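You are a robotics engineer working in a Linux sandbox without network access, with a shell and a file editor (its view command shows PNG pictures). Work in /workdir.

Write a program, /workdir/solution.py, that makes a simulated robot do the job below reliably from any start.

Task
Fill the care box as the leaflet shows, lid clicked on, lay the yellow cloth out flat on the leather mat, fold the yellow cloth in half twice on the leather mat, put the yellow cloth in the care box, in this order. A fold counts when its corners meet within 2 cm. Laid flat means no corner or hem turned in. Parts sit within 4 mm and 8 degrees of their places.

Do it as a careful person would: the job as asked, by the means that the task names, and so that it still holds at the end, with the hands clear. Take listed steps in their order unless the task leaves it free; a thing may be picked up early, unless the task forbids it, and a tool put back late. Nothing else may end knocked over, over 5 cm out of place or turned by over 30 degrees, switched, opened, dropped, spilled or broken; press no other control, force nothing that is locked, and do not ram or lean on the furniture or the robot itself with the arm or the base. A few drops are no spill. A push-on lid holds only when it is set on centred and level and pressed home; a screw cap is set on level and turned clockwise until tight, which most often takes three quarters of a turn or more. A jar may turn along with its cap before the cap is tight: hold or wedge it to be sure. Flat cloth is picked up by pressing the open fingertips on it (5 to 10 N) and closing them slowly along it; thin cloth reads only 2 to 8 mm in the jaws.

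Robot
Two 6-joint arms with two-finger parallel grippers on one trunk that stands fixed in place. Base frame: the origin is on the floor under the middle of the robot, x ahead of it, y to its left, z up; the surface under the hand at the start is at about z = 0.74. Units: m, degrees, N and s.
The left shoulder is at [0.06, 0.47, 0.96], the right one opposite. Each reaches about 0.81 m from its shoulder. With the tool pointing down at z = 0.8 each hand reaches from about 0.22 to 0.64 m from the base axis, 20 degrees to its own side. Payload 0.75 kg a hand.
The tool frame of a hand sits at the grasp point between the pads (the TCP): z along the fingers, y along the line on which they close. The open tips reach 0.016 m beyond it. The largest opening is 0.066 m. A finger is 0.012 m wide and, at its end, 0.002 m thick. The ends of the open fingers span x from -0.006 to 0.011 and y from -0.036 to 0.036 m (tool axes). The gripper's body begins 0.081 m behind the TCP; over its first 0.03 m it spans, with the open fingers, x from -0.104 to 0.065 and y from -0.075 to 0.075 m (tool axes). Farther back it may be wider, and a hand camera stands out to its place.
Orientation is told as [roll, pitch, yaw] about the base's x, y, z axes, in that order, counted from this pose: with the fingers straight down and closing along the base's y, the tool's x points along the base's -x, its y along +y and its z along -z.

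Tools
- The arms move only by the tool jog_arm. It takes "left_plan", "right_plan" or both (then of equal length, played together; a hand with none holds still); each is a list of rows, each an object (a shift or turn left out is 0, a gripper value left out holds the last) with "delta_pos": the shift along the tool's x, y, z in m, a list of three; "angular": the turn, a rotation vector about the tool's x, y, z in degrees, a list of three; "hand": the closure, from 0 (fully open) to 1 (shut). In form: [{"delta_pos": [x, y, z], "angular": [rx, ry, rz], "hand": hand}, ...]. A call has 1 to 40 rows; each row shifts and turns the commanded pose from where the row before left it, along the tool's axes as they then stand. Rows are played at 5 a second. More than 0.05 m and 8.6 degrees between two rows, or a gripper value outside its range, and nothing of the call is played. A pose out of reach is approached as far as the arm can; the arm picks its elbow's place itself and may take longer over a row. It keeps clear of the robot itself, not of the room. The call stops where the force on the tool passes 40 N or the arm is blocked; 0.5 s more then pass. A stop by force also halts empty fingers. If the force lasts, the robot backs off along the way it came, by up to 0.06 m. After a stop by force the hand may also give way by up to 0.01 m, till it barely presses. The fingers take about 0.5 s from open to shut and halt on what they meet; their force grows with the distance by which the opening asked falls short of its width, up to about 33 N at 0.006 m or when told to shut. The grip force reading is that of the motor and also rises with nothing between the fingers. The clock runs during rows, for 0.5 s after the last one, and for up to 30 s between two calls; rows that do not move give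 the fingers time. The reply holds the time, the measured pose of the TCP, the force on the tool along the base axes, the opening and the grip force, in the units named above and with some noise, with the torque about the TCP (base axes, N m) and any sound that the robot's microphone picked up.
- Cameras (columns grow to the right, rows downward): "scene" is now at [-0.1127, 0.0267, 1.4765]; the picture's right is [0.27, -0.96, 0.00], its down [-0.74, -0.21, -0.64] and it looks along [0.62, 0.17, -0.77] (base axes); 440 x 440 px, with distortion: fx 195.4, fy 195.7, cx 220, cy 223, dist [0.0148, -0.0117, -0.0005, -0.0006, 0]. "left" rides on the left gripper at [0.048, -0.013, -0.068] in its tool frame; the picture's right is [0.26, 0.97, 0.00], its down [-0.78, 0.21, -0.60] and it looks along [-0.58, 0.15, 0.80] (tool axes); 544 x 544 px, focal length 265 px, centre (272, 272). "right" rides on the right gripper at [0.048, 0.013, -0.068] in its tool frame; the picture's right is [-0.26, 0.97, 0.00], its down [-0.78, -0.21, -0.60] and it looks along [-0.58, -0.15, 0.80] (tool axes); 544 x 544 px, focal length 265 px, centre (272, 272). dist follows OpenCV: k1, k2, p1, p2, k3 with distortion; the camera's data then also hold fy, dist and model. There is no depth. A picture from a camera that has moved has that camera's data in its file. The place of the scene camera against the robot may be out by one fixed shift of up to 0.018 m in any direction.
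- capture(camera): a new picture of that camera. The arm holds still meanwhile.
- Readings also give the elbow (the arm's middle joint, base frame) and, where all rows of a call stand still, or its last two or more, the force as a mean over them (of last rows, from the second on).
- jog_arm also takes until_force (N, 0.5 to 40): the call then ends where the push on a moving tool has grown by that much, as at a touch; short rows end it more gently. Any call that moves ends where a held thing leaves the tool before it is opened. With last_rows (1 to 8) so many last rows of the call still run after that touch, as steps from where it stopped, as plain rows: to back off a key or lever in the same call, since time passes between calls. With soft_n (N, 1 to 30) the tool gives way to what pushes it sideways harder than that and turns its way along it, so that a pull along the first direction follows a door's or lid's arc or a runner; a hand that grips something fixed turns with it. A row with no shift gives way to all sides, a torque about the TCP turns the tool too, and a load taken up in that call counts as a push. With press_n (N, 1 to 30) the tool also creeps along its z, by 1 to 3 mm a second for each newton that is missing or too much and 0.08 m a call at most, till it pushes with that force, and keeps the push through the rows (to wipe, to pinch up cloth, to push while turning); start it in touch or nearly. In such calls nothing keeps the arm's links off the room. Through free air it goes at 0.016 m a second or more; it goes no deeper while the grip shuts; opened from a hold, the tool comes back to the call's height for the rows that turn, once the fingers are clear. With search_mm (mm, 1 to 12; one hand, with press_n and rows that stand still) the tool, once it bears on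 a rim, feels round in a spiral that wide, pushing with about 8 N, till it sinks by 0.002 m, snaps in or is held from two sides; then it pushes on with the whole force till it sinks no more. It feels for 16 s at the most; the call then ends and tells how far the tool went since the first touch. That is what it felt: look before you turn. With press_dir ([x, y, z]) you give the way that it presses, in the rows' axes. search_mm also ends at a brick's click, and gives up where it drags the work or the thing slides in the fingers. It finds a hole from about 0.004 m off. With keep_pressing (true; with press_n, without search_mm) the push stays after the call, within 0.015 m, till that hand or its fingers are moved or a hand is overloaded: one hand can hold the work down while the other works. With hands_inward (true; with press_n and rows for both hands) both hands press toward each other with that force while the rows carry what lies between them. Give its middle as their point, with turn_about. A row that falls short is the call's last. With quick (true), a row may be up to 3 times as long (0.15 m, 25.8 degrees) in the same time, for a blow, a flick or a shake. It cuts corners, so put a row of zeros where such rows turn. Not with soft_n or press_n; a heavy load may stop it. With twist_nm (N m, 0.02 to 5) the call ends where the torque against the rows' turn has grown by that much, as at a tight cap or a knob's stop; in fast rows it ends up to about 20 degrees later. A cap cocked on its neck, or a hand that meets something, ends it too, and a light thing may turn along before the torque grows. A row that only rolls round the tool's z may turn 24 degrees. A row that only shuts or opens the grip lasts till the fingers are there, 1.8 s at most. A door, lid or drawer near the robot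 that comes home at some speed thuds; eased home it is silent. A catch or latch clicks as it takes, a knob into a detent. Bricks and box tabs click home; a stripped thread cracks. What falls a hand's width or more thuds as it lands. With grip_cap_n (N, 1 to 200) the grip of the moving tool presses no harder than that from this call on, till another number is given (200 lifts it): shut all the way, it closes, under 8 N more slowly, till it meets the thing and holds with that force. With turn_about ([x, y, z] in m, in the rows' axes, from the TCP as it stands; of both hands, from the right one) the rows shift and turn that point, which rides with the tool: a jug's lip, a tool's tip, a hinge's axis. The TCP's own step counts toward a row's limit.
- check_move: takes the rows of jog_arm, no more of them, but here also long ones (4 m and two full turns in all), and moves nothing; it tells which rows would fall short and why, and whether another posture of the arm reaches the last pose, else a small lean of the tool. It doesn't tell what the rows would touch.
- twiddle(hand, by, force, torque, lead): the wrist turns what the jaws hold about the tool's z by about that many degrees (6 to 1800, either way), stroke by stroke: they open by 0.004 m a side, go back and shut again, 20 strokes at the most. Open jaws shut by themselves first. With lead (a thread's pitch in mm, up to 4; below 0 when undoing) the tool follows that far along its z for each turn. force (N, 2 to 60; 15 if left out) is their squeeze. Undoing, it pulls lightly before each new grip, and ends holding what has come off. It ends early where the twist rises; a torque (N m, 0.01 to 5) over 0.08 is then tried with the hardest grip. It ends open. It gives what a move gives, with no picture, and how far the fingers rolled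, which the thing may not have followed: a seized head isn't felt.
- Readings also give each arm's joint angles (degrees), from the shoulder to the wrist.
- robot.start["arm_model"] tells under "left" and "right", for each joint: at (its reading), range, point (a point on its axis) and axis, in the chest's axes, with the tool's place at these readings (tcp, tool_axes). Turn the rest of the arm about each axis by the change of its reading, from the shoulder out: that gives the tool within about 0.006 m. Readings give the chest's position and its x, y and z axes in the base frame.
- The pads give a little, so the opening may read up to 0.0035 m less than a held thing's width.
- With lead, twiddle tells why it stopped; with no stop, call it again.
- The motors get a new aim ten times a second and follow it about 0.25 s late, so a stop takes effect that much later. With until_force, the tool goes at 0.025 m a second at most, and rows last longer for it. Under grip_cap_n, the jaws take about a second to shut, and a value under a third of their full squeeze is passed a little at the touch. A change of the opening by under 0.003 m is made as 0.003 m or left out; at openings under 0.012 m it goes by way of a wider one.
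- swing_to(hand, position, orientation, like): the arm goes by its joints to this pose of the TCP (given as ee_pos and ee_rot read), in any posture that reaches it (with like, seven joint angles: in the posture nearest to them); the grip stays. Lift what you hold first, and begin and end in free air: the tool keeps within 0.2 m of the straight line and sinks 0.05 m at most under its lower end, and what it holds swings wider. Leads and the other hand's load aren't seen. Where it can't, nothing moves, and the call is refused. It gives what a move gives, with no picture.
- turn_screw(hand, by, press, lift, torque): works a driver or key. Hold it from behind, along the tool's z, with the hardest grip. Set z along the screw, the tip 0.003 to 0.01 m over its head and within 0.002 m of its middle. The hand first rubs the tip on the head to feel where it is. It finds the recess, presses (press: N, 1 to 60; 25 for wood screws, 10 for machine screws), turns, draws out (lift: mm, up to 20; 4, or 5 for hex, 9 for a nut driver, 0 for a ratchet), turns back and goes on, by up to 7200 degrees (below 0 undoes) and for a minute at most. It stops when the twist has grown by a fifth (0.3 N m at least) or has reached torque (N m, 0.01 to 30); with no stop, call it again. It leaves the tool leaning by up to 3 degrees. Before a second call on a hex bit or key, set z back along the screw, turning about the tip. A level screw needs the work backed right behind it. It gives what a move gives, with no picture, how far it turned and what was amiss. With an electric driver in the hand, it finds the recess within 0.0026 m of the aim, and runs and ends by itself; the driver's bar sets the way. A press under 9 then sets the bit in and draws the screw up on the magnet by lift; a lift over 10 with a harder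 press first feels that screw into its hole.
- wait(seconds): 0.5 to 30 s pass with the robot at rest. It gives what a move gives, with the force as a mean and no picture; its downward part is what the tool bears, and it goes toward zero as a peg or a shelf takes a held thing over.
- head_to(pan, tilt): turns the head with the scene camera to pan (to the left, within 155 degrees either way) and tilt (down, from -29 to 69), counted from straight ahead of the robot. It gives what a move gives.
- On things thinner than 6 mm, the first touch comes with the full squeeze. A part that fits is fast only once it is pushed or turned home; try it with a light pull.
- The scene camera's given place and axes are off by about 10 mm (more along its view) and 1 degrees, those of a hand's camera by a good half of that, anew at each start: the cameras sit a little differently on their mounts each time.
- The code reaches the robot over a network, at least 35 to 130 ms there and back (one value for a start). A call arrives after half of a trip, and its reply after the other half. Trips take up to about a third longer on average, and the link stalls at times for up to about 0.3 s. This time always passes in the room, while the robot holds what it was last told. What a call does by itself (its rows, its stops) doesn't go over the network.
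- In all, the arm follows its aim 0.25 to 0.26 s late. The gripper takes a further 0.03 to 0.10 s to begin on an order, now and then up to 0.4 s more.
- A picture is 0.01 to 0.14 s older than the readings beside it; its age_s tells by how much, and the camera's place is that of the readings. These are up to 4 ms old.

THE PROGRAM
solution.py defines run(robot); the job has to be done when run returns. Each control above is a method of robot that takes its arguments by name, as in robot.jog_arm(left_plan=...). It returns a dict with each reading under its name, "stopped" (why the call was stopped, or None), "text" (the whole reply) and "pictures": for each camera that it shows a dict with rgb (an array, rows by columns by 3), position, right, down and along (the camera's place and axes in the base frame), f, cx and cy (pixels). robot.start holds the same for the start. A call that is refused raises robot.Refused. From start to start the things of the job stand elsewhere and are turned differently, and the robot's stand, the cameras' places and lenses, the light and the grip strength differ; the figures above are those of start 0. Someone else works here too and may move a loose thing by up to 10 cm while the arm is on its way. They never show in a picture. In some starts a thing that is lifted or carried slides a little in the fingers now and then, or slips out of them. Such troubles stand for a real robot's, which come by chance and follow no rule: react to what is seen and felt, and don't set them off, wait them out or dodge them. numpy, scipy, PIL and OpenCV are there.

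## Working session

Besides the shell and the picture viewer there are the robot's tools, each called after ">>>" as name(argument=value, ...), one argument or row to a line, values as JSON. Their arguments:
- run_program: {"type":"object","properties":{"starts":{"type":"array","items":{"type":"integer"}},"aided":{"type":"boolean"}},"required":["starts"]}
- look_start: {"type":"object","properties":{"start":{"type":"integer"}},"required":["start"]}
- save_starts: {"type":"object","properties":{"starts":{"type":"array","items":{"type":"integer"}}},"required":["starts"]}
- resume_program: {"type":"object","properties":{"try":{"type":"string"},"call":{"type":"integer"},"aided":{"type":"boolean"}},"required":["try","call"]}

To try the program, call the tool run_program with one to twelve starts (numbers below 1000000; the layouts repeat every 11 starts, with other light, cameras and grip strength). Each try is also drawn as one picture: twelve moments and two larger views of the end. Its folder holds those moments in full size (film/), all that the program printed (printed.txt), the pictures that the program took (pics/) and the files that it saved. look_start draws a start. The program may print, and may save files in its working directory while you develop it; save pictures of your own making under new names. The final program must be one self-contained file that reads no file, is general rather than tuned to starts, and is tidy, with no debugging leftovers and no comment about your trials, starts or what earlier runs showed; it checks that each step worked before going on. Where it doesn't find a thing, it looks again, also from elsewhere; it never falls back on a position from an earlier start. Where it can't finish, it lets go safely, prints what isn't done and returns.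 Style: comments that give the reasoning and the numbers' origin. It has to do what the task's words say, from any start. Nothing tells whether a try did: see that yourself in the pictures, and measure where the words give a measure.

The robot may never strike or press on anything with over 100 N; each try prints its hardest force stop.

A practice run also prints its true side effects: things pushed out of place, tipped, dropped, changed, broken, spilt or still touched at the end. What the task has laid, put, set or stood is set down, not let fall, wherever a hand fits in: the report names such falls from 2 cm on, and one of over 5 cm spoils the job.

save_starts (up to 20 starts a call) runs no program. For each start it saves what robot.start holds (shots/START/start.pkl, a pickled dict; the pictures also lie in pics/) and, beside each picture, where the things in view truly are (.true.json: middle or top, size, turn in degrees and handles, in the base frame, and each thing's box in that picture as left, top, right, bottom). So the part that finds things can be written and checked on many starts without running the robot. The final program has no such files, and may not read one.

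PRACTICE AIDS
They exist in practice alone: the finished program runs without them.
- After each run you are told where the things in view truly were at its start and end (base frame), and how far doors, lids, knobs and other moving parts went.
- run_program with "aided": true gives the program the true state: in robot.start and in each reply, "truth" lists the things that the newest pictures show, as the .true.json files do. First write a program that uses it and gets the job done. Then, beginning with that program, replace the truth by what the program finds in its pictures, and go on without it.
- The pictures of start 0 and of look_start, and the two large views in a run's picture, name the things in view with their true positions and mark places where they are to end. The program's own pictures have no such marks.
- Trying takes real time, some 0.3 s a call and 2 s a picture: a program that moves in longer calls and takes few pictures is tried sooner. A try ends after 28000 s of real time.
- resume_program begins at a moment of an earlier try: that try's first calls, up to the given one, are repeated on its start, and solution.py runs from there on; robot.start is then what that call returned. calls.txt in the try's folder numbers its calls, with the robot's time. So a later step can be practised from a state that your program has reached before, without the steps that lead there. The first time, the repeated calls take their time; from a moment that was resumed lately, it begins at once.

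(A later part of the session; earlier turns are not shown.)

```bash
cd /workdir; cat dev/t_x2.py; cat dev/t_all.py; cat dev/lib.py; cat dev/ex.py; cat src/z_run.py; cat solution.py
```

```text
from t_all import *
def go(x):
    Cloth.find_pair=None
    c=Cloth(x.b,x.e)
    Kit(x.b,x.e).place_box()
    Cloth.is_flat=lambda self,s: s.share>0.88
    s=c.lay_out(True,2)
    Sheet.is_rectangle=lambda *a:True
    s=c.fold_twice(c.fold_once(s))
    C=np.array(T(x.r.truth,'yellow cloth')['own_corners'])
    if np.linalg.norm(C[:,None]-C,axis=2).max()<0.035: c.stow(s)
from ex import *
def tr(x,tag):
    """true corners by the newest picture"""
    if not x.r.truth: return
    c=[o for o in x.r.truth if o['name']=='yellow cloth']
    if not c: return note('TRUE',tag,'unseen')
    c=c[0]; C=np.array(c['own_corners'])
    g=lambda i,j:((C[i]-C[j])[:2]*1000).round().astype(int).tolist()
    note('TRUE',tag,(C*1000).round().astype(int).tolist(),c.get('lies_open'),c.get('top_z'),'' if tag=='flat' else [g(0,3),g(1,2)]+([] if tag=='once' else [g(0,1),g(3,2)]))
def kit(x):
    k=Kit(x.b,x.e)
    for part in (TIN,LID,BRUSH):
        k.fill(part); note('IN',part.name)
    x.b.park(); note('KIT DONE')
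def cloth(x):
    c=Cloth(x.b,x.e); c.stow(c.fold()); tr(x,'in'); x.b.park()
import sys,pickle,time,glob
import builtins
REC=[None]
def note(*a):
    with open('notes.txt','a') as f: builtins.print(REC[0].n if REC[0] else '',*a,file=f)
def probe(tag):
    r=REC[0]; r.tag='probe '+tag; r.capture(camera='scene'); r.tag=''
    c=[o for o in r.truth or [] if o['name']=='yellow cloth']
    if c:
        C=np.array(c[0]['own_corners'])*1000; g=lambda i,j:(C[i]-C[j]).round().astype(int).tolist(); note('   P',tag,'A',C[0,:2].round().astype(int).tolist(),'D',g(3,0)[:2],*(('CB',g(2,1)[:2]) if abs(C[0]-C[1]).max()>150 else ('B',g(1,0),'C',g(2,0))),round(1000*c[0]['top_z']))
def snap(tag,h='left'):
    r=REC[0]; r.tag='snap '+tag; r.capture(camera=h); r.tag=''
def tell(tag,s):
    mm=lambda a:(1000*np.array(a)).round().astype(int).tolist()
    c=[o for o in REC[0].truth or [] if o['name']=='yellow cloth']; t=''
    if c:
        c=c[0]; C=np.array(c['own_corners'])[:,:2]; d=np.linalg.norm(C[:,None]-C,axis=2); u=np.sort(d[np.triu_indices(4,1)])
        t='TRUE %s z%d '%(c.get('lies_open'),1000*c['top_z'])+str(mm([d[0,2],d[1,3]] if tag=='taut' else u if tag=='flat' else u[:2] if tag in('once','spun') else u))
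    note(tag,'%.3f'%s.share,mm(s.sides),mm(s.diagonals),s.angles.round().astype(int).tolist(),mm(s.centre[:2]),round(s.yaw),t)
for f in sorted(glob.glob('/workdir/src/[a-y]_*.py')): exec(compile(open(f).read(),f,'exec'))
np.set_printoptions(precision=3,suppress=True,linewidth=200)
sys.path.insert(0,'/workdir/dev')
from mont import mont
def load(run): return pickle.load(open(glob.glob(f'/workdir/runs/{run}/data.pkl')[0],'rb'))
def T(truth,name): return [o for o in truth if o['name']==name][0]
def rd(st,h): return np.array(st[h+'_ee_pos']),Rotation.from_euler('xyz',st[h+'_ee_rot'],degrees=True).as_matrix()@FINGERS_DOWN
def setup(d):
    st=d['start']; arms={h:Arm(h,st) for h in HANDS}
    cams={h:Camera(st['pictures'][h],arms[h],rd(st,h)) for h in HANDS}; cams['scene']=Camera(st['pictures']['scene'])
    return arms,cams
def draw(view,pts=(),scale=2,cols=((0,255,0),(0,0,255),(255,0,0),(255,255,0))):
    im=cv2.resize(np.clip(view.rgb[...,::-1],0,255).astype(np.uint8),None,fx=scale,fy=scale,interpolation=cv2.INTER_CUBIC)
    for P,c in zip(pts,cols):
        for p in np.reshape(P,(-1,2)):
            if np.all(abs(p)<2000): cv2.circle(im,tuple(np.round(((p+0.5)*scale-0.5)*16).astype(int)),int(12*scale**0.5),c,-1,cv2.LINE_AA,4)
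    return im
def views(run):
    d=load(run); arms,cams=setup(d); c=d['cal']
    for h in HANDS: arms[h].offsets=c['off'][h]
    for n,(a,b,m) in c['cams'].items(): cams[n].error=a; cams[n].grey=b; cams[n].mount=m
    for h in HANDS:
        P=[p for p in d['pics'][:18] if p['cam']==h]
        if len(P)>5: cams[h].fingers=cv2.dilate(np.float32(np.max([p['rgb'] for p in P],0).mean(2)<0.5*cams[h].grey[2]),np.ones((9,9)))
    return d,(lambda i:View(d['pics'][i],cams[d['pics'][i]['cam']]))

def tpose(d,i,name,start):
    t=[o for o in d['pics'][i]['truth'] if o['name']==name]
    if not t: return None
    t=t[0]; m=d['cal']['mat']; p=at_height(t['centre'],t['foot_top_z'][1])-[0.455,0.195+0.05*(start%11==8),0.742]
    return np.r_[placed(m,p),t['yaw']+m[3],t['tilt'],0]

def tpose_(t,d,start):
    m=d['cal']['mat']; return placed(m,at_height(t['centre'],t['foot_top_z'][1])-[0.455,0.195+0.05*(start%11==8),0.742])
"""dev harness: Body+Eyes with logging, and state kept for resume_program"""
import sys; sys.path.insert(0,'/workdir/dev')
from lib import *
import lib,os,re,traceback
START=int(re.search(r'start(\d+)',os.getcwd()).group(1)) if 'start' in os.getcwd() else -1
class Rec:
    def __init__(s,robot): s.r=robot; s.start=robot.start; s.Refused=robot.Refused; s.pics=[]; s.state=robot.start; s.truth=None; s.tag=''; s.n=0; s.last={}
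    def capture(s,camera):
        r=s.r.capture(camera=camera); s.n+=1; pic=r['pictures'][camera]; pic['cam']=camera; pic['tag']=s.tag or ' '.join(f.name for f in traceback.extract_stack()[-5:-2] if f.name not in('go','run','shoot'))[-22:]; pic['n']=s.n
        pic['state']={k:v for k,v in s.state.items() if k not in('pictures','truth','text')}
        pic['truth']=s.truth=r.get('truth'); s.pics.append(pic); return r
    def __getattr__(s,k):
        f=getattr(s.r,k)
        def g(**a):
            s.n+=1; s.state=f(**a)
            if s.state.get('stopped') and 'until_force' not in a and 'search_mm' not in a: note('STOP',s.n,s.state['stopped'].split(';')[0][8:90])
            odd=[l for l in s.state.get('text','').split('\n') if l and not l.startswith(('left','right','chest','head','time','heard','stopped','stops so far'))and 'stops so far' not in l]
            if odd and not s.state.get('stopped'): note('TEXT',odd,[k for k in s.state if not k.startswith(('left','right','chest','head','t','pic','stopped'))])
            if s.state.get('heard'): note('HEARD',s.n,s.state['heard'])
            return s.state
        return g
def calstate(e): return dict(off={h:e.body.arms[h].offsets for h in HANDS},cams={n:(c.error,c.grey,getattr(c,'mount',None)) for n,c in e.cameras.items()},fingers={n:c.fingers for n,c in e.cameras.items()},mat=e.mat,box=e.box)
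def restore(c,arms,cams):
    for h in HANDS: arms[h].offsets=c['off'][h]
    for n,(a,b,m) in c['cams'].items(): cams[n].error=a; cams[n].grey=b; cams[n].mount=m
    for n,f in c.get('fingers',{}).items(): cams[n].fingers=f
class LBody(Body):
    def play(s,plans,**o):
        before={h:s.reading(h) for h in plans}; cmd={h:s.command[h] for h in plans}
        r=Body.play(s,plans,**o)
        s.__dict__.setdefault('log',[]).extend(dict(h=h,n=s.robot.n,cmd=cmd[h],before=before[h],read=s.reading(h),o=o,stop=r,rows=len(plans[h])) for h in plans)
        return r
    def settle(s,*hands,**k):
        n=s.robot.n; m0=[s.aim[h][0]-s.pose(h)[0] for h in hands]; Body.settle(s,*hands,**k)
        s.__dict__.setdefault('slog',[]).extend((h,s.robot.n-n,m,s.aim[h][0]-s.pose(h)[0],k) for h,m in zip(hands,m0))
class X:
    def __init__(s,robot,survey=False):
        s0=pickle.load(open('/workdir/shots/0/start.pkl','rb'))
        if len(robot.start.get('pictures',{}))<3:
            st=dict(robot.start)
            if 'left_ee_pos' not in st: st=dict(robot.wait(seconds=0.5))
            st['arm_model']=s0['arm_model']; st['pictures']=s0['pictures']; robot.start=st
        s.r=REC[0]=Rec(robot); lib.print=note; s.b=LBody(s.r); s.e=Eyes(s.b); f=f'/workdir/dev/cal/{START}.pkl'
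        if os.path.exists(f) and not survey:
            c=pickle.load(open(f,'rb')); restore(c,s.b.arms,s.e.cameras); s.e.mat=c['mat']; s.e.box=c['box']
            for h in HANDS: s.b.resync(h)
            s.b.park() if robot.start['time']==0 else 0
            if robot.start['time']==0: s.b.state=s.r.head_to(pan=12,tilt=53)
        else:
            s.e.survey(); pickle.dump(calstate(s.e),open(f,"wb"))
    def cap(s,cam,tag=''):
        s.r.tag=tag; v=View(s.r.capture(camera=cam)['pictures'][cam],s.e.cameras[cam]); s.r.tag=''; return v
    def T(s,name): return T(s.r.truth,name)
    def cloth(s,tag=''):
        s.cap('scene',tag); c=s.T('yellow cloth'); C=np.array(c['own_corners'])
        print(s.r.n,tag,'cloth',(C*1000).round().astype(int).tolist(),c.get('lies_open'),c.get('top_z'),{k:v for k,v in c.items() if k not in('own_corners','lies_open','top_z','name','corners','box','centre')} or '')
        s.off=s.e.mat[:3]-np.array([0.455,0.195+0.05*(START%11==8),0.742]); return C+s.off[:C.shape[1]]
    def st(s,h,tag=''):
        S=s.b.state; print(s.r.n,tag,h,'t',S['time'],'tip',s.b.fingertips(h),'F',S[h+'_wrist_force'],'w',S[h+'_width'],S[h+'_finger_force'],{k:v for k,v in S.items() if not k.startswith(('left','right','chest','head','t','pic','stopped'))} or '')
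    def save(s): pickle.dump({'pics':s.r.pics,'start':s.r.start,'cal':calstate(s.e),'log':s.b.__dict__.get('log'),'slog':s.b.__dict__.get('slog')},open('data.pkl','wb'))
    def P(s,h,tip,yaw,least=0,R=None,level=False):
        tip=np.array(tip,float); R=s.b.arms[h].leaning(tip,yaw,level,least) if R is None else R; return tip-TIP*R[:,2],R
def main(go,**k):
    def run(robot):
        x=X(robot,**k)
        try: go(x)
        except Exception as e: note(traceback.format_exc()); print(repr(e))
        finally: x.save()
    return run
def pinch(x,h,p,yaw,w=0.036,zt=0.741,press=6,n=6,cap=False,R=None,least=0,roll=0,sweep=0,soft=None,tag='',gcap=200,wend=0.0):
    b=x.b; A=b.arms[h]; A.REACH=0.575; pos,R=x.P(h,at_height(p,zt),yaw,R=R,level=True,least=least); del A.REACH
    R=R@rot([np.radians(roll-sweep),0,0]); cx=0.004-0.0045*np.clip(R[2,0]/0.15,-1,1); pos=at_height(p,zt)-TIP*R[:,2]-cx*R[:,0]
    b.travel(h,pos+0.03*UP,R,opening=w); b.move(h,(pos+0.012*UP,R),step=0.02); b.settle(h,within=0.001,tries=3)
    b.move(h,(pos+0.001*UP,R),step=0.01)
    o=dict(press_n=press,press_dir=(R.T@-UP).tolist())
    if soft: o['soft_n']=soft
    b.play({h:[{}]*5},**o)
    a=b.pose(h)[1]; t0=b.fingertips(h)+cx*a[:,0]; F=b.state[h+'_wrist_force'][2]
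    if cap==True: x.cap(h,'pressed')
    o.pop('soft_n',0); w0=b.width(h)
    rows=[{'hand':float(1-(wend+(w0-wend)*(1-k/n))/MAX_OPEN)} for k in range(1,n+1)]; o['grip_cap_n']=gcap
    if sweep:
        for r in rows[:n*2//3]: r['angular']=[2*sweep/(n*2//3),0,0]
        o['turn_about']=[0,0,TIP]
    if b.play({h:rows},**o): b.play({h:[rows[-1],{}]},**o)
    a2=b.pose(h)[1]
    print(x.r.n,tag,h[0],'tilt %.0f roll %.1f>%.1f'%(attitude_parts(R)[1],-np.degrees(a[2,1]),-np.degrees(a2[2,1])),(1000*(t0-at_height(p,zt))).round().astype(int),'F',F,'W',b.width(h),b.state[h+'_finger_force'])
    if cap: x.cap(h,tag or 'closed')
    return 0.0007<b.width(h)<0.025
def tipdir(x,view,c,z=0.742,r=0.03):
    """dev: direction in which the corner at c points, from the cloth mask"""
    a=np.arange(0,360,3.); P=at_height(c,z)+r*np.stack([heading(t) for t in a]); m=sample(view.mask('cloth'),view.project(P))
    v=(m[:,None]*np.stack([heading(t) for t in a])).sum(0); return bearing(-v),m.mean()*360
def pickyaw(x,h,p,d):
    out=x.b.arms[h].outward(p); return min((d+180,d),key=lambda y:abs(wrap(y-out))-(40 if y==d+180 else 0))
def release(x,hands,w=0.03,up=0.05):
    b=x.b; b.set_opening(hands,w,3)
    b.play({h:b.rows(h,b.line(h,b.aim[h],(b.aim[h][0]+up*UP,b.aim[h][1]),0.015)) for h in hands})

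def getcorner(x,h,c,dist=0.22):
    v=x.e.look(h,at_height(c,0.742),dist); cs=seen_corners(v,Area.around(c,0.12,0.0007),0.742)
    k=min(cs,key=lambda k:norm((k.tip-at_height(c,0.742))[:2])); print('corner',k.tip,[round(bearing(a)) for a in k.hems],np.round(k.lengths,3)); return k
def hempinch(x,h,k,i,w=0.05,along=None,inn=0.012,**o):
    p=k.tip+(along or w/2+0.009)*k.hems[i]+inn*k.hems[1-i]; yaw=bearing(k.hems[i])+90; out=x.b.arms[h].outward(p)
    yaw=out+wrap(yaw-out,180); return pinch(x,h,p,yaw,w=w,**o)
def two(x,xx,z,yc,d,yl=0,yr=0): return {'left':x.P('left',[xx,yc+d/2,z],yl),'right':x.P('right',[xx,yc-d/2,z],yr)}

def mk(C,i):
    """corner object from true corners"""
    t=at_height(C[i],0.743); return Corner(t,[unit(at_height(C[(i+d)%4]-C[i],0)) for d in(1,-1)],[.3,.3])
def top(x,tag,c=(0.41,0.19),dist=0.42):
    x.b.park('right'); x.r.tag=tag; v=x.e.look('left',at_height(c,0.74),dist,yaw=0,tilt=-8); x.r.tag=''; return v
def slide(x,h,p0,p1,zt=0.744,press=4,w=0.0,yaw=None,tag=''):
    b=x.b; A=b.arms[h]; A.REACH=0.57; p0=at_height(p0,zt); p1=at_height(p1,zt)
    yaw=A.outward(p0) if yaw is None else yaw
    far=max((p0,p1),key=lambda p:norm((p-A.shoulder)[:2])); R=A.leaning(far,yaw,w>0); del A.REACH
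    cx=0.004-0.0045*np.clip(R[2,0]/0.15,-1,1); pos=p0-TIP*R[:,2]-cx*R[:,0]
    b.travel(h,pos+0.03*UP,R,opening=w); b.move(h,(pos+0.008*UP,R),step=0.02); b.settle(h,within=0.002,tries=2); b.move(h,(pos+0.001*UP,R),step=0.01)
    o=dict(press_n=press,press_dir=(R.T@-UP).tolist()); n=int(np.ceil(norm(p1-p0)/0.006))
    b.play({h:[{}]*3+[{'delta_pos':(R.T@(p1-p0)/n).tolist()}]*n},**o)
    t=b.fingertips(h)+cx*R[:,0]; print(x.r.n,tag,'slide miss',(1000*(t-p1)).round(),b.state[h+'_wrist_force'])
    b.shift(h,0.03*UP,step=0.015)
def nextjob():
    f='/workdir/dev/queue.txt'; L=[l for l in open(f).read().split('\n') if l.strip()]
    open(f,'w').write('\n'.join(L[1:])); print('JOB',L[0]); return eval('dict(%s)'%L[0])
def laydown(x,hands,v,theta,L=0.135,end=0.012,drag=0.0,log=True,top=0.165,back=0,th0=0):
    """hands hold a crest; lift, then lay down moving along v"""
    b=x.b; p0={h:(b.fingertips(h),b.pose(h)[1]) for h in hands}; ax=np.cross(UP,v)
    def at(d,z,th=0):
        g={}
        for h in hands:
            R=rot(np.radians(th)*ax)@p0[h][1]; g[h]=(p0[h][0]+(d-back*(z!=top or d!=0))*v+z*UP-TIP*R[:,2],R)
        return g
    def go(*way,step):
        if len(hands)==2: b.move_both(*way,step=step)
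        else: b.move(hands[0],*[w[hands[0]] for w in way],step=step)
    go(at(0,top),step=0.015)
    if log: x.cloth('up')
    go(at(1e-6,top-0.005,th0),*[at(0.01+(L+drag-0.01)*t,L+(end-L)*t,th0+(theta-th0)*t) for t in np.linspace(0,1,6)],step=0.012)
    print('lag',[((b.aim[h][0]-b.pose(h)[0])*1000).round().tolist() for h in hands],[b.width(h) for h in hands])
    if log: x.cloth('down')
def letgo(x,hands,w=0.02,back=0.04):
    b=x.b; b.set_opening(hands,w,3)
    b.play({h:b.rows(h,b.line(h,b.aim[h],(b.aim[h][0]-back*b.aim[h][1][:,2],b.aim[h][1]),0.012)) for h in hands})
def gaps(C,pairs): print('gaps',[((C[i]-C[j])[:2]*1000).round().astype(int).tolist() for i,j in pairs])
def scoop(x,h,p,d,lean=45,w=0.025,run=0.035,before=0.012,press=5,zt=0.742,flip=False,cap=True,close=True,step=0.004,spin=0,tag=''):
    """lower finger slides on the mat along d, starting `before` ahead of edge point p"""
    b=x.b; d=unit(at_height(d,0)); out=b.arms[h].outward(p); yaw=out+wrap(bearing(d)+90-out,180)+180*flip
    R=attitude(yaw+spin,lean,bearing(d)); s=-np.sign(R[2,1])
    off=np.array([0.004,s*(w/2+0.002),TIP]); pos=at_height(p,zt)-before*d-R@off
    b.travel(h,pos+0.02*UP,R,opening=w); b.move(h,(pos+0.008*UP,R),step=0.02); b.settle(h,within=0.002,tries=2); b.move(h,(pos+0.001*UP,R),step=0.01)
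    o=dict(press_n=press,press_dir=(R.T@-UP).tolist()); n=int(np.ceil(run/step))
    b.play({h:[{}]*3+[{'delta_pos':(R.T@d*run/n).tolist()}]*n},**o)
    a,A=b.pose(h); print('scoop',tag,((a+A@off-at_height(p,zt))*1000).round(),b.state[h+'_wrist_force'])
    if cap: x.cap(h,tag)
    if not close: return
    n=4; b.play({h:[{'hand':float(1-w*(1-k/n)/MAX_OPEN),'delta_pos':[0,s*w/2/n*0.9,0]} for k in range(1,n+1)]+[{}]}); print('W',b.width(h)); b.resync(h)

def quiet(x):
    x.cap('scene','q'); return np.array(x.T('yellow cloth')['own_corners'])+x.e.mat[:3]-np.array([0.455,0.195+0.05*(START%11==8),0.742])
def edgegrip(x,h,p,d,w=0.044,gap=0.004,pin=0.0,press=8,zt=0.743,roll=1.5,gcap=5,n=6,flip=False,lean=0,cap=True,tag=''):
    """outer finger on the mat `gap` outside edge point p, inner finger on the cloth; d points inward"""
    b=x.b; A=b.arms[h]; d=unit(at_height(d,0)); out=A.outward(p); yaw=out+wrap(bearing(d)+90-out,180)+180*flip
    c=at_height(p,zt)+(w/2-gap)*d; A.REACH=0.575; R=A.leaning(c,yaw,True,lean); del A.REACH
    R=rot(np.radians(-roll)*np.cross(UP,d))@R; cx=0.004-0.0045*np.clip(R[2,0]/0.15,-1,1); pos=c-TIP*R[:,2]-cx*R[:,0]
    b.travel(h,pos+0.03*UP,R,opening=w); b.move(h,(pos+0.012*UP,R),step=0.02); b.settle(h,within=0.001,tries=3); b.move(h,(pos+0.001*UP,R),step=0.01)
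    o=dict(press_n=press,press_dir=(R.T@-UP).tolist()); b.play({h:[{}]*5},**o); t0=b.fingertips(h)+cx*R[:,0]
    if cap: x.cap(h,'pressed')
    w0=b.width(h); rows=[{'hand':float(1-w0*(1-k/n)/MAX_OPEN),'delta_pos':(R.T@d*pin*w/2/n).tolist()} for k in range(1,n+1)]; o['grip_cap_n']=gcap
    if b.play({h:rows+[{}]},**o): b.play({h:[{'hand':1.0},{}]},**o)
    print(x.r.n,tag,h[0],'tilt %.0f'%attitude_parts(R)[1],(1000*(t0-c)).round(),'moved',(1000*(b.fingertips(h)+cx*R[:,0]-t0)@d).round(),'W',b.width(h),b.state[h+'_finger_force'])
    if cap: x.cap(h,'closed')
    return 0.0007<b.width(h)<0.025
def carry(x,h,p1,R1,height,n=10,step=0.015):
    b=x.b; p0,R0=b.fingertips(h),b.pose(h)[1]; way=[]; rv=rot_vec(R1@R0.T)
    for t in np.linspace(0,1,n+1)[1:]:
        R=rot(rv*t)@R0; p=p0+(p1-p0)*(1-np.cos(np.pi*t))/2+height*np.sin(np.pi*t)*UP; way.append((p-TIP*R[:,2],R))
    return way
def spin(x,h,c0,c1,yaw0,by,w=0.066,press=4,zt=0.75):
    b=x.b; R=attitude(yaw0); pos=at_height(c0,zt)+TIP*UP-0.004*R[:,0]
    b.travel(h,pos+0.03*UP,R,opening=w); b.move(h,(pos+0.008*UP,R),step=0.02); b.settle(h,within=0.002,tries=2); b.move(h,(pos,R),step=0.01)
    n=int(np.ceil(max(abs(by)/6,norm(np.subtract(c1,c0)[:2])/0.006))); rows=[{}]*3; d=at_height(np.subtract(c1,c0),0)/n
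    for k in range(n): rows.append({'delta_pos':(attitude(yaw0+by*k/n).T@d).tolist(),'angular':[0,0,-by/n]})
    b.play({h:rows},press_n=press); print('spin',b.fingertips(h),np.round(attitude_parts(b.pose(h)[1])),b.state[h+'_wrist_force'])
    b.shift(h,0.04*UP,step=0.015)
# ----------------------------------------------------------------------------
# The job
# ----------------------------------------------------------------------------
def run(robot):
    body = Body(robot)
    eyes = Eyes(body)
    steps_left = ["tin", "lid", "brush", "folding the cloth", "the cloth into the box"]
    cloth = None
    try:
        eyes.survey()
        kit = Kit(body, eyes)
        for part in (TIN, LID, BRUSH):
            kit.fill(part)
            steps_left.pop(0)
        cloth = Cloth(body, eyes)
        sheet = cloth.fold()
        steps_left.pop(0)
        cloth.stow(sheet)
        print("The job is done.")
    except (Trouble, Miss, robot.Refused) as trouble:
        print(f"Stopped: {trouble}.  Not done: {', '.join(steps_left)}.")
        if cloth:
            cloth.recover(trouble)
        else:
            body.back_off(*HANDS)
    body.park()
import sys; sys.path.insert(0,'/workdir/dev')
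from t_x2 import *
run=main(go)
```

```bash
cd /workdir; sed -n 255,290p src/i_cloth.py; cat src/g_cloth_vision.py; cat src/b_motion.py
```

```text
            self.bring("right", (body.fingertips("right") + 0.04 * UP, attitude_parts(body.aim["right"][1])[0]),
                       (end + [0.02, -0.26, 0.03], 0))
            self.let_go(["right"], 0.03, 0.0)
            tip = self.extreme(90, "right")
        for _ in range(4):
            body.park("right")
            yaw = self.take("left", tip)
            self.bring("left", (body.fingertips("left") + 0.2 * UP, attitude_parts(body.aim["left"][1])[0]),
                       *((end + [0, -behind, height], yaw - 45) for behind, height in ((0.32, 0.44), (0.39, 0.39), (0.02, 0.03), (0, 0.025))))
            tip = self.extreme(-90, "right")
            note("   line", round(norm(tip - end), 3))
            probe("kite")
            if norm(tip - end) > 0.33:          # the diagonal is 0.42, of which the pinch takes 0.04
                sides = [corner for corner in self.corners("right", end - [0.03, 0.23, 0])
                         if 0.16 < norm(corner - end) < 0.3 and cross(corner - end, tip - end) > 0]
                if sides:
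                    return {"left": yaw, "right": self.take("right", sides[0])}
            self.let_go(["left"], 0.03, 0.0)
        raise Miss("no pair of the cloth's corners was found")

    def spread(self, yaws):
        """Lifts the cloth by two neighbouring corners and lays it on the mat, towards the robot."""
        body = self.body
        note("   yaws", yaws)
        apart = CLOTH_SIDE - 2 * (INSIDE + 0.002) - SLACK
        edge = self.middle - [CLOTH_SIDE / 2, 0, 0]

        def both(ahead, height, aside=0.0, narrower=0.0):
            return {hand: self.carried(hand, edge + [ahead, aside + side * (apart - narrower) / 2, height], yaws[hand])
                    for hand, side in zip(HANDS, (1, -1))}

        aside = min(np.mean([body.fingertips(hand)[1] for hand in HANDS]) - edge[1], 0)
        self.carry({hand: raised(body.aim[hand], 0.05) for hand in HANDS},
                   both(0.065, 0.26, 0.8 * aside, 0.03), both(0.105, 0.36, 0.45 * aside, 0.01), both(0.245, 0.31), step=0.025)
        self.carry(both(0.29, 0.275), both(0.17, 0.19), both(0.05, 0.1), both(-0.018, 0.055), both(-0.04, 0.02))
        body.set_opening(HANDS, 0.03, 2)
# ----------------------------------------------------------------------------
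# Seeing the cloth
# ----------------------------------------------------------------------------
CLOTH_SIDE = 0.298
CORNER_WAYS = np.array([[-1, -1, 0], [1, -1, 0], [1, 1, 0], [-1, 1, 0]])     # near right, far right, far left, near left


class Corner:
    """A tip of the cloth's outline, the directions of its two hems, anticlockwise, and whether it is sharp and square."""

    def __init__(self, tip, hems, z, square):
        self.tip, self.hems, self.square = at_height(tip, z), [at_height(hem, 0) for hem in hems], square


def outlines(mask, area):
    """The outlines of a mask's patches, anticlockwise, a point to the millimetre."""
    found = []
    for contour in cv2.findContours(np.uint8(mask > 0.5), cv2.RETR_EXTERNAL, cv2.CHAIN_APPROX_NONE)[0]:
        if cv2.contourArea(contour) * area.cell ** 2 > 0.03 ** 2:
            cols, rows = contour[::-1, 0].T
            points = ndimage.gaussian_filter1d(area.place(rows, cols), 1.0, axis=0, mode="wrap")
            run = np.r_[0, np.cumsum(np.linalg.norm(np.diff(points, axis=0), axis=1))]
            along = np.arange(0, run[-1], 0.001)
            points = np.stack([np.interp(along, run, points[:, i]) for i in (0, 1)], 1)
            found.append(points if cv2.contourArea(np.float32(points), oriented=True) > 0 else points[::-1])
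    return found


def cross(a, b):
    return a[..., 0] * b[..., 1] - a[..., 1] * b[..., 0]


def inner_angles(points, arm):
    """The angle at each point of an outline, between the points `arm` millimetres before and after it."""
    ahead, behind = np.roll(points, -arm, 0) - points, np.roll(points, arm, 0) - points
    return np.degrees(np.arctan2(cross(ahead, behind), (ahead * behind).sum(1))) % 360


def seen_corners(view, area, z):
    """The tips of the cloth's outline."""
    corners = []
    hidden = view.flatten(view.mask("dark") * (1 - view.mask("cloth")) - 1, area, z) > -0.5
    hidden = cv2.dilate(cv2.morphologyEx(np.uint8(hidden), cv2.MORPH_OPEN, np.ones((7, 7))), np.ones((7, 7)))
    for points in outlines(view.flatten(view.mask("cloth"), area, z), area):
        seen = area.look_up(hidden, points) == 0
        angle = inner_angles(points, 14)
        for i in np.flatnonzero((angle == ndimage.minimum_filter1d(angle, 21, mode="wrap")) & (angle < 155)):
            if not seen[np.arange(i - 16, i + 17) % len(points)].all():
                continue
            lines, lengths = [], []
            for way in (1, -1):
                side = points[(i + way * np.arange(3, 40)) % len(points)]
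                middle = side[:20].mean(0)
                along = np.linalg.svd(side[:20] - middle)[2][0]
                along *= np.sign(along @ (middle - points[i]))
                astray = abs(cross(along, side - middle)) > 0.001 + 0.00012 * np.arange(len(side))
                lengths.append(0.003 + 0.001 * np.argmax(np.r_[astray, True]))
                lines.append((middle, along))
            (p, a), (q, b) = lines
            between = np.degrees(np.arctan2(cross(a, b), a @ b))
            tip = p + a * cross(q - p, b) / (cross(a, b) or 1.0)
            if min(lengths) > 0.018 and 55 < between < 120 and norm(tip - points[i]) < 0.004:
                corners.append(Corner(tip, [a, b], z, True))
            else:
                corners.append(Corner(points[i], [heading(bearing(a + b) + turn) for turn in (-40, 40)], z, False))
    return corners


class Sheet:
    """The cloth's outline from above, taken as a quadrilateral."""

    def __init__(self, views, area, z):
        weights = [cv2.erode(view.shows(area, z), np.ones((9, 9))) for view in views]
        mask = sum(w * view.flatten(view.mask("cloth"), area, z) for w, view in zip(weights, views))
        patches = outlines(cv2.GaussianBlur(mask / (sum(weights) + 1e-6), (0, 0), 1.0), area)
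        if not patches:
            raise Miss("the cloth is not to be seen")
        flat = np.float32(max(patches, key=len))
        self.outline = np.c_[flat, np.full(len(flat), z)]
        moments = cv2.moments(flat * 1000)
        self.share = moments["m00"] / (1000 * CLOTH_SIDE) ** 2          # of the whole cloth's area
        self.centre = np.array([moments["m10"] / moments["m00"] / 1000, moments["m01"] / moments["m00"] / 1000, z])
        self.yaw = wrap(cv2.minAreaRect(flat * 1000)[2], 90)
        self.ahead, self.left = heading(self.yaw), heading(self.yaw + 90)
        farthest = (self.outline @ about_z(self.yaw) @ CORNER_WAYS.T).argmax(0)
        self.corners, self.angles = self.outline[farthest], inner_angles(flat, 25)[farthest]
        self.sides = np.linalg.norm(np.roll(self.corners, -1, 0) - self.corners, axis=1)
        self.diagonals = np.linalg.norm(self.corners[:2] - self.corners[2:], axis=1)

    def is_rectangle(self, depth, width, within):
        return (abs(self.sides - [depth, width, depth, width]).max() < within
                and abs(self.diagonals - np.hypot(depth, width)).max() < 1.2 * within)

    def edge(self, point, outward):
        """Where the line through a point leaves the outline, in the direction `outward`."""
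        near = self.outline[abs(cross(outward, self.outline - point)) < 0.006]
        beyond = (near - point) @ outward
        if not len(near):
            raise Miss("the cloth is out of shape")
        return at_height(point, self.centre[2]) + outward * np.median(beyond[beyond > beyond.max() - 0.01])
# ----------------------------------------------------------------------------
# Arms
# ----------------------------------------------------------------------------
CLEAR_Z = 0.86       # the TCP, and a part that it holds, pass over all that lies about
PARKED = {"left": np.array([0.33, 0.47, 1.08]), "right": np.array([0.33, -0.42, 1.08])}


class Arm:
    """Closed-form model of one arm, and its true pose against the read one.

    The link sizes are those of robot.start["arm_model"].  The true joint angles
    differ from the read ones by an offset each, and the fingers sit a little off
    the TCP; `offsets` holds these nine numbers, which are fitted to pictures.
    """

    UPPER, UPPER_SKEW = np.hypot(0.06, 0.3), np.degrees(np.arctan2(0.06, 0.3))
    FORE, HAND = 0.3, 0.2
    REACH = 0.588        # shoulder to wrist; straight is 0.606, where the arm is limp

    def __init__(self, side, start):
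        self.side = side
        self.sign = -1.0 if side == "left" else 1.0      # the arms mirror each other
        self.shoulder = np.add(start["arm_model"][side]["point"][1], start["chest position"]).round(3)
        self.offsets = np.zeros(9)

    def forward(self, q):
        base = about_z(self.sign * q[0])
        fore = base @ about_y(q[1] + q[2])
        axes = fore @ about_z(self.sign * q[3]) @ about_y(q[4]) @ about_z(self.sign * q[5])
        elbow = self.shoulder + self.UPPER * (base @ about_y(q[1] + self.UPPER_SKEW))[:, 2]
        return elbow + self.FORE * fore[:, 2] + self.HAND * axes[:, 2], axes

    def stretch(self, pos, axes):
        """Distance from the shoulder to the wrist."""
        return norm(pos - self.HAND * axes[:, 2] - self.shoulder)

    def inverse(self, pos, axes):
        """Joint angles with the elbow up and the forearm rolled by less than a quarter turn."""
        wrist = pos - self.HAND * axes[:, 2] - self.shoulder
        a, b = self.UPPER, self.FORE
        bend = np.arccos(np.clip((wrist @ wrist - a * a - b * b) / (2 * a * b), -1, 1))
        upper = np.degrees(np.arctan2(np.hypot(wrist[0], wrist[1]), wrist[2])
                           - np.arctan2(b * np.sin(bend), a + b * np.cos(bend)))
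        bend = np.degrees(bend)
        m = (about_z(bearing(wrist)) @ about_y(upper + bend)).T @ axes
        roll = wrap(bearing(m[:, 2]), 180)
        m = about_z(-roll) @ m
        return np.array([self.sign * bearing(wrist), upper - self.UPPER_SKEW, bend + self.UPPER_SKEW,
                         self.sign * roll, bearing([m[2, 2], m[0, 2]]), self.sign * bearing([m[1, 1], m[1, 0]])])

    def shifted(self, pos, axes, by):
        """The pose after each joint has turned `by` further."""
        q = self.inverse(pos, axes)
        (p0, a0), (p1, a1) = self.forward(q), self.forward(q + by)
        return pos + p1 - p0, a1 @ a0.T @ axes

    def true_pose(self, pos, axes):
        pos, axes = self.shifted(pos, axes, self.offsets[:6])
        return pos + axes @ self.offsets[6:], axes

    def read_pose(self, pos, axes):
        return self.shifted(pos - axes @ self.offsets[6:], axes, -self.offsets[:6])

    def outward(self, pos):
        """Bearing of a place from the shoulder."""
        return bearing(np.asarray(pos)[:2] - self.shoulder[:2])

    def reaches(self, pos, axes):
        """Within reach, with some degrees to spare.  The wrist may be straight only in the arm's plane."""
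        q = self.inverse(pos, axes)
        return (0.2 < self.stretch(pos, axes) <= self.REACH and q[1] < 69 and q[4] < 120 and abs(q[5]) < 168
                and abs(q[3]) < (70 if q[4] > 15 else 3))

    def leaning(self, tip, yaw, level=False, least=0.0, reach=REACH):
        """The most upright tool axes that bring the fingertips to `tip`.

        With `level` the hand leans about its closing line only, so that both
        fingertips are equally high.
        """
        toward = self.outward(tip)
        if level:
            toward = yaw if abs(wrap(yaw - toward)) <= 90 else yaw + 180
        for tilt in np.arange(least, 70, 1.0):
            axes = attitude(yaw, tilt, toward)
            pos = tip - TIP * axes[:, 2]
            if self.stretch(pos, axes) <= reach and self.inverse(pos, axes)[1] < 67:
                break
        return axes


class Body:
    """Moves the hands between true poses.

    jog_arm takes steps from the commanded pose, so that pose is tracked here.
    Each joint's command leads the way it goes by its friction (`lead`, -1 to 1),
    and carries a `trim` for what the readings show to be left over.
    """

    def __init__(self, robot):
        self.robot = robot
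        self.state, self.heard, self.short = robot.start, "", False
        self.arms = {h: Arm(h, robot.start) for h in HANDS}
        self.command, self.aim, self.trim, self.lead, self.angles, self.pressed_at = {}, {}, {}, {}, {}, {}
        for hand in HANDS:
            self.resync(hand)

    def reading(self, hand):
        turn = Rotation.from_euler("xyz", self.state[hand + "_ee_rot"], degrees=True)
        return np.array(self.state[hand + "_ee_pos"]), turn.as_matrix() @ FINGERS_DOWN

    def pose(self, hand):
        return self.arms[hand].true_pose(*self.reading(hand))

    def fingertips(self, hand):
        pos, axes = self.pose(hand)
        return pos + TIP * axes[:, 2]

    def width(self, hand):
        return self.state[hand + "_width"]

    def resync(self, hand):
        """After a stop the command stands where the tool does."""
        self.command[hand] = self.reading(hand)
        self.aim[hand] = self.pose(hand)
        self.angles[hand] = self.arms[hand].inverse(*self.reading(hand))
        self.trim[hand], self.lead[hand], self.pressed_at[hand] = np.zeros(6), np.zeros(6), np.inf

    def line(self, hand, start, goal, step, turn=7.0, count=None):
        """Poses along a straight line; the roll goes the way the wrist can turn."""
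        arm, ends = self.arms[hand], []
        for pos, axes in (start, goal):
            yaw, tilt, toward = attitude_parts(axes)
            out = arm.outward(pos - arm.HAND * axes[:, 2])
            ends.append(np.r_[pos, out + wrap(yaw - out), tilt * heading(toward)[:2]])
        gap = ends[1] - ends[0]
        count = count or int(np.ceil(max(norm(gap[:3]) / step, norm(gap[3:]) / turn, 1)))
        points = [ends[0] + gap * k / count for k in range(1, count + 1)]
        return [(v[:3], attitude(v[3], norm(v[4:]), bearing(v[4:]))) for v in points]

    def rows(self, hand, poses):
        """jog_arm rows for true poses; advances the tracked command."""
        arm, trim, rows = self.arms[hand], self.trim[hand], []
        for pos, axes in poses:
            self.aim[hand] = (pos, axes)
            pos, axes = arm.read_pose(pos, axes)
            angles = arm.inverse(pos, axes) + trim
            self.lead[hand] = np.clip(self.lead[hand] + wrap(angles - self.angles[hand]) / 0.2, -1, 1)
            self.angles[hand] = angles
            # The shoulder's friction and sag grow with the load, so with the reach.
            out = norm((pos - arm.shoulder)[:2])
            friction = np.array([0.08, 0.1 + 1.1 * out, 0.2, 0.15, 0.15, 0.05])
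            sag = np.array([0, max(2.4 * out - 0.55, 0), 0, 0, 0, 0])
            pos, axes = arm.shifted(pos, axes, trim + self.lead[hand] * friction - sag)
            beyond = arm.stretch(pos, axes) - 0.600      # a command out of reach would be lost
            if beyond > 0:
                pos = pos - beyond * unit(pos - arm.HAND * axes[:, 2] - arm.shoulder)
            last_pos, last_axes = self.command[hand]
            shift, turn = last_axes.T @ (pos - last_pos), rot_vec(last_axes.T @ axes)
            shift *= min(1.0, 0.049 / max(norm(shift), 1e-9))         # a row's limits
            turn *= min(1.0, np.radians(8.4) / max(norm(turn), 1e-9))
            self.command[hand] = (last_pos + last_axes @ shift, last_axes @ rot(turn))
            rows.append({"delta_pos": shift.tolist(), "angular": np.degrees(turn).tolist()})
        return rows

    def play(self, plans, **options):
        """Plays rows for one or both hands.  Returns whether they ended early."""
        count = max(len(rows) for rows in plans.values())
        for first in range(0, count, 40):
            size = min(40, count - first)
            call = {h + "_plan": (rows[first:first + size] + [{}] * size)[:size] for h, rows in plans.items()}
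            self.state = self.robot.jog_arm(**call, **options)
            self.heard += self.state.get("heard") or ""
            if self.state["stopped"]:
                break
        # A row that falls short ends the call for both hands, and only the distance left over tells of it.
        # The height is not known while a press has moved the command.
        self.short = any(norm((self.command[hand][0] - self.reading(hand)[0])
                              * [1, 1, "press_n" not in options and self.pressed_at[hand] == np.inf]) > 0.04 for hand in plans)
        if self.short and not self.state["stopped"] and "until_force" not in options: note("SHORT", [(h, (1000 * self.pose(h)[0]).round().tolist(), (1000 * self.aim[h][0]).round().tolist()) for h in plans])
        for hand in plans:
            height = self.pose(hand)[0][2]
            sunk = (height - self.aim[hand][0][2]) * UP
            if self.state["stopped"] or self.short:
                self.resync(hand)
            elif "press_n" in options or height > self.pressed_at[hand] + 0.005:
                # A press moves the command down by itself; how far past the contact shows once the hand has risen.
                self.command[hand] = self.command[hand][0] + sunk, self.command[hand][1]
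                arm, self.pressed_at[hand] = self.arms[hand], np.inf
                if "press_n" in options:
                    self.aim[hand], self.pressed_at[hand] = raised(self.aim[hand], sunk[2]), height
                else:                           # the trim's upward part goes too, or both would grow with every press
                    pos, axes = arm.shifted(*self.aim[hand], self.trim[hand])
                    extra = pos[2] - self.aim[hand][0][2]
                    self.command[hand] = raised(self.command[hand], -extra)
                    self.trim[hand] = wrap(arm.inverse(pos - extra * UP, axes) - arm.inverse(*self.aim[hand]))
                self.angles[hand] = arm.inverse(*arm.read_pose(*self.aim[hand])) + self.trim[hand]
        return self.state["stopped"] or self.short

    def move(self, hand, *way, step=0.04, opening=None, **options):
        """Moves one hand through (position, axes) way points."""
        poses = []
        for pos, axes in way:
            start = poses[-1] if poses else self.aim[hand]
            poses += self.line(hand, start, (np.asarray(pos, float), axes), step)
        rows = self.rows(hand, poses)
        if opening is not None:
            rows[0]["hand"] = 1 - opening / MAX_OPEN
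        return self.play({hand: rows}, **options)

    def shift(self, hand, by, **options):
        pos, axes = self.aim[hand]
        return self.move(hand, (pos + by, axes), **options)

    def move_both(self, *way, step=0.03, **options):
        """Moves both hands in step through {hand: (position, axes)} way points."""
        poses, last = {h: [] for h in HANDS}, dict(self.aim)
        for goal in way:
            goal = {h: (np.asarray(goal[h][0], float), goal[h][1]) for h in HANDS}
            count = max(len(self.line(h, last[h], goal[h], step)) for h in HANDS)
            for hand in HANDS:
                poses[hand] += self.line(hand, last[hand], goal[hand], step, count=count)
            last = goal
        return self.play({h: self.rows(h, poses[h]) for h in HANDS}, **options)

    def settle(self, *hands, within=0.0015, tries=4):
        """Trims the command until the hands are read at their aims."""
        for _ in range(tries):
            plans = {}
            for hand in hands:
                arm, (pos, axes), (now, now_axes) = self.arms[hand], self.aim[hand], self.pose(hand)
                if norm(pos - now) > within or norm(rot_vec(axes @ now_axes.T)) > 7 * within:
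                    miss = wrap(arm.inverse(pos, axes) - arm.inverse(now, now_axes))
                    self.trim[hand] = np.clip(self.trim[hand] + 0.8 * miss, -4, 4)
                    plans[hand] = self.rows(hand, [self.aim[hand]])
            if not plans:
                return
            self.play(plans)

    def set_opening(self, hands, opening, rows=1, **options):
        plans = {}
        for hand in hands:
            widths = np.linspace(self.width(hand), opening, rows + 1)[1:]
            plans[hand] = [{"hand": float(np.clip(1 - w / MAX_OPEN, 0, 1))} for w in widths]
        return self.play(plans, **options)

    def shut(self, hand, force):
        """Closes the fingers and returns the width of what they meet."""
        self.play({hand: [{"hand": 1.0}]}, grip_cap_n=force)
        self.play({hand: [{}]})
        return self.width(hand)

    def press(self, hand, force, rows, **options):
        """Plays rows while the hand presses straight down."""
        down = self.reading(hand)[1].T @ -UP
        return self.play({hand: rows}, press_n=force, press_dir=down.tolist(), **options)

    def lower(self, hand, pose, above=0.004, within=0.001):
        """Comes down to a pose, squaring up the hand a little above it."""
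        stopped = self.move(hand, raised(pose, above), step=0.02)
        self.settle(hand, within=within)
        return stopped or self.move(hand, pose, step=0.006)

    def back_off(self, *hands):
        """Lets go without flinging anything, and rises clear."""
        for hand in hands:
            self.set_opening([hand], min(self.width(hand) + 0.014, MAX_OPEN))
        apart = at_height(self.aim["left"][0] - self.aim["right"][0], 0)
        if norm(apart) < 0.25:                  # side by side, they would block each other's way up
            self.move_both({hand: (self.aim[hand][0] - 0.06 * self.arms[hand].sign * unit(apart) + 0.02 * UP, self.aim[hand][1])
                            for hand in HANDS})
        for hand in hands:
            if self.aim[hand][0][2] < CLEAR_Z - 0.01:
                self.move(hand, (at_height(self.aim[hand][0], CLEAR_Z), self.aim[hand][1]), step=0.02)
        self.set_opening(hands, MAX_OPEN, grip_cap_n=200)

    def travel(self, hand, pos, axes, **options):
        """Goes to a pose by way of a height that clears everything on the table."""
        (now, now_axes), way = self.aim[hand], []
        if norm((pos - now)[:2]) > 0.03 or norm(rot_vec(now_axes.T @ axes)) > 0.3:
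            if now[2] < CLEAR_Z - 0.01:
                way.append((at_height(now, CLEAR_Z), now_axes))
            if pos[2] < CLEAR_Z - 0.01:
                way.append((at_height(pos, CLEAR_Z), axes))
        return self.move(hand, *way, (pos, axes), **options)

    def park(self, *hands):
        """Takes the hands out of the scene camera's view of the table."""
        for attempt in range(3):
            plans = {}
            for hand in hands or HANDS:
                (now, axes), goal = self.aim[hand], (PARKED[hand], attitude(0))
                if norm(now - goal[0]) > 0.03:
                    above = at_height(now, max(now[2], CLEAR_Z + 0.04)), axes
                    if attempt:                 # it is stuck at the edge of its room: first back to the middle of it
                        out = self.arms[hand].outward(now)
                        inside = np.clip(norm((now - self.arms[hand].shoulder)[:2]), 0.35, 0.5) * heading(out)
                        inside = at_height(self.arms[hand].shoulder + inside, above[0][2])
                        above = np.maximum(inside, [0.3, -1, 0]), attitude(out)
                    plans[hand] = self.rows(hand, self.line(hand, self.aim[hand], above, 0.04)
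                                            + self.line(hand, above, goal, 0.045))
            if not plans or not self.play(plans):
                return
```

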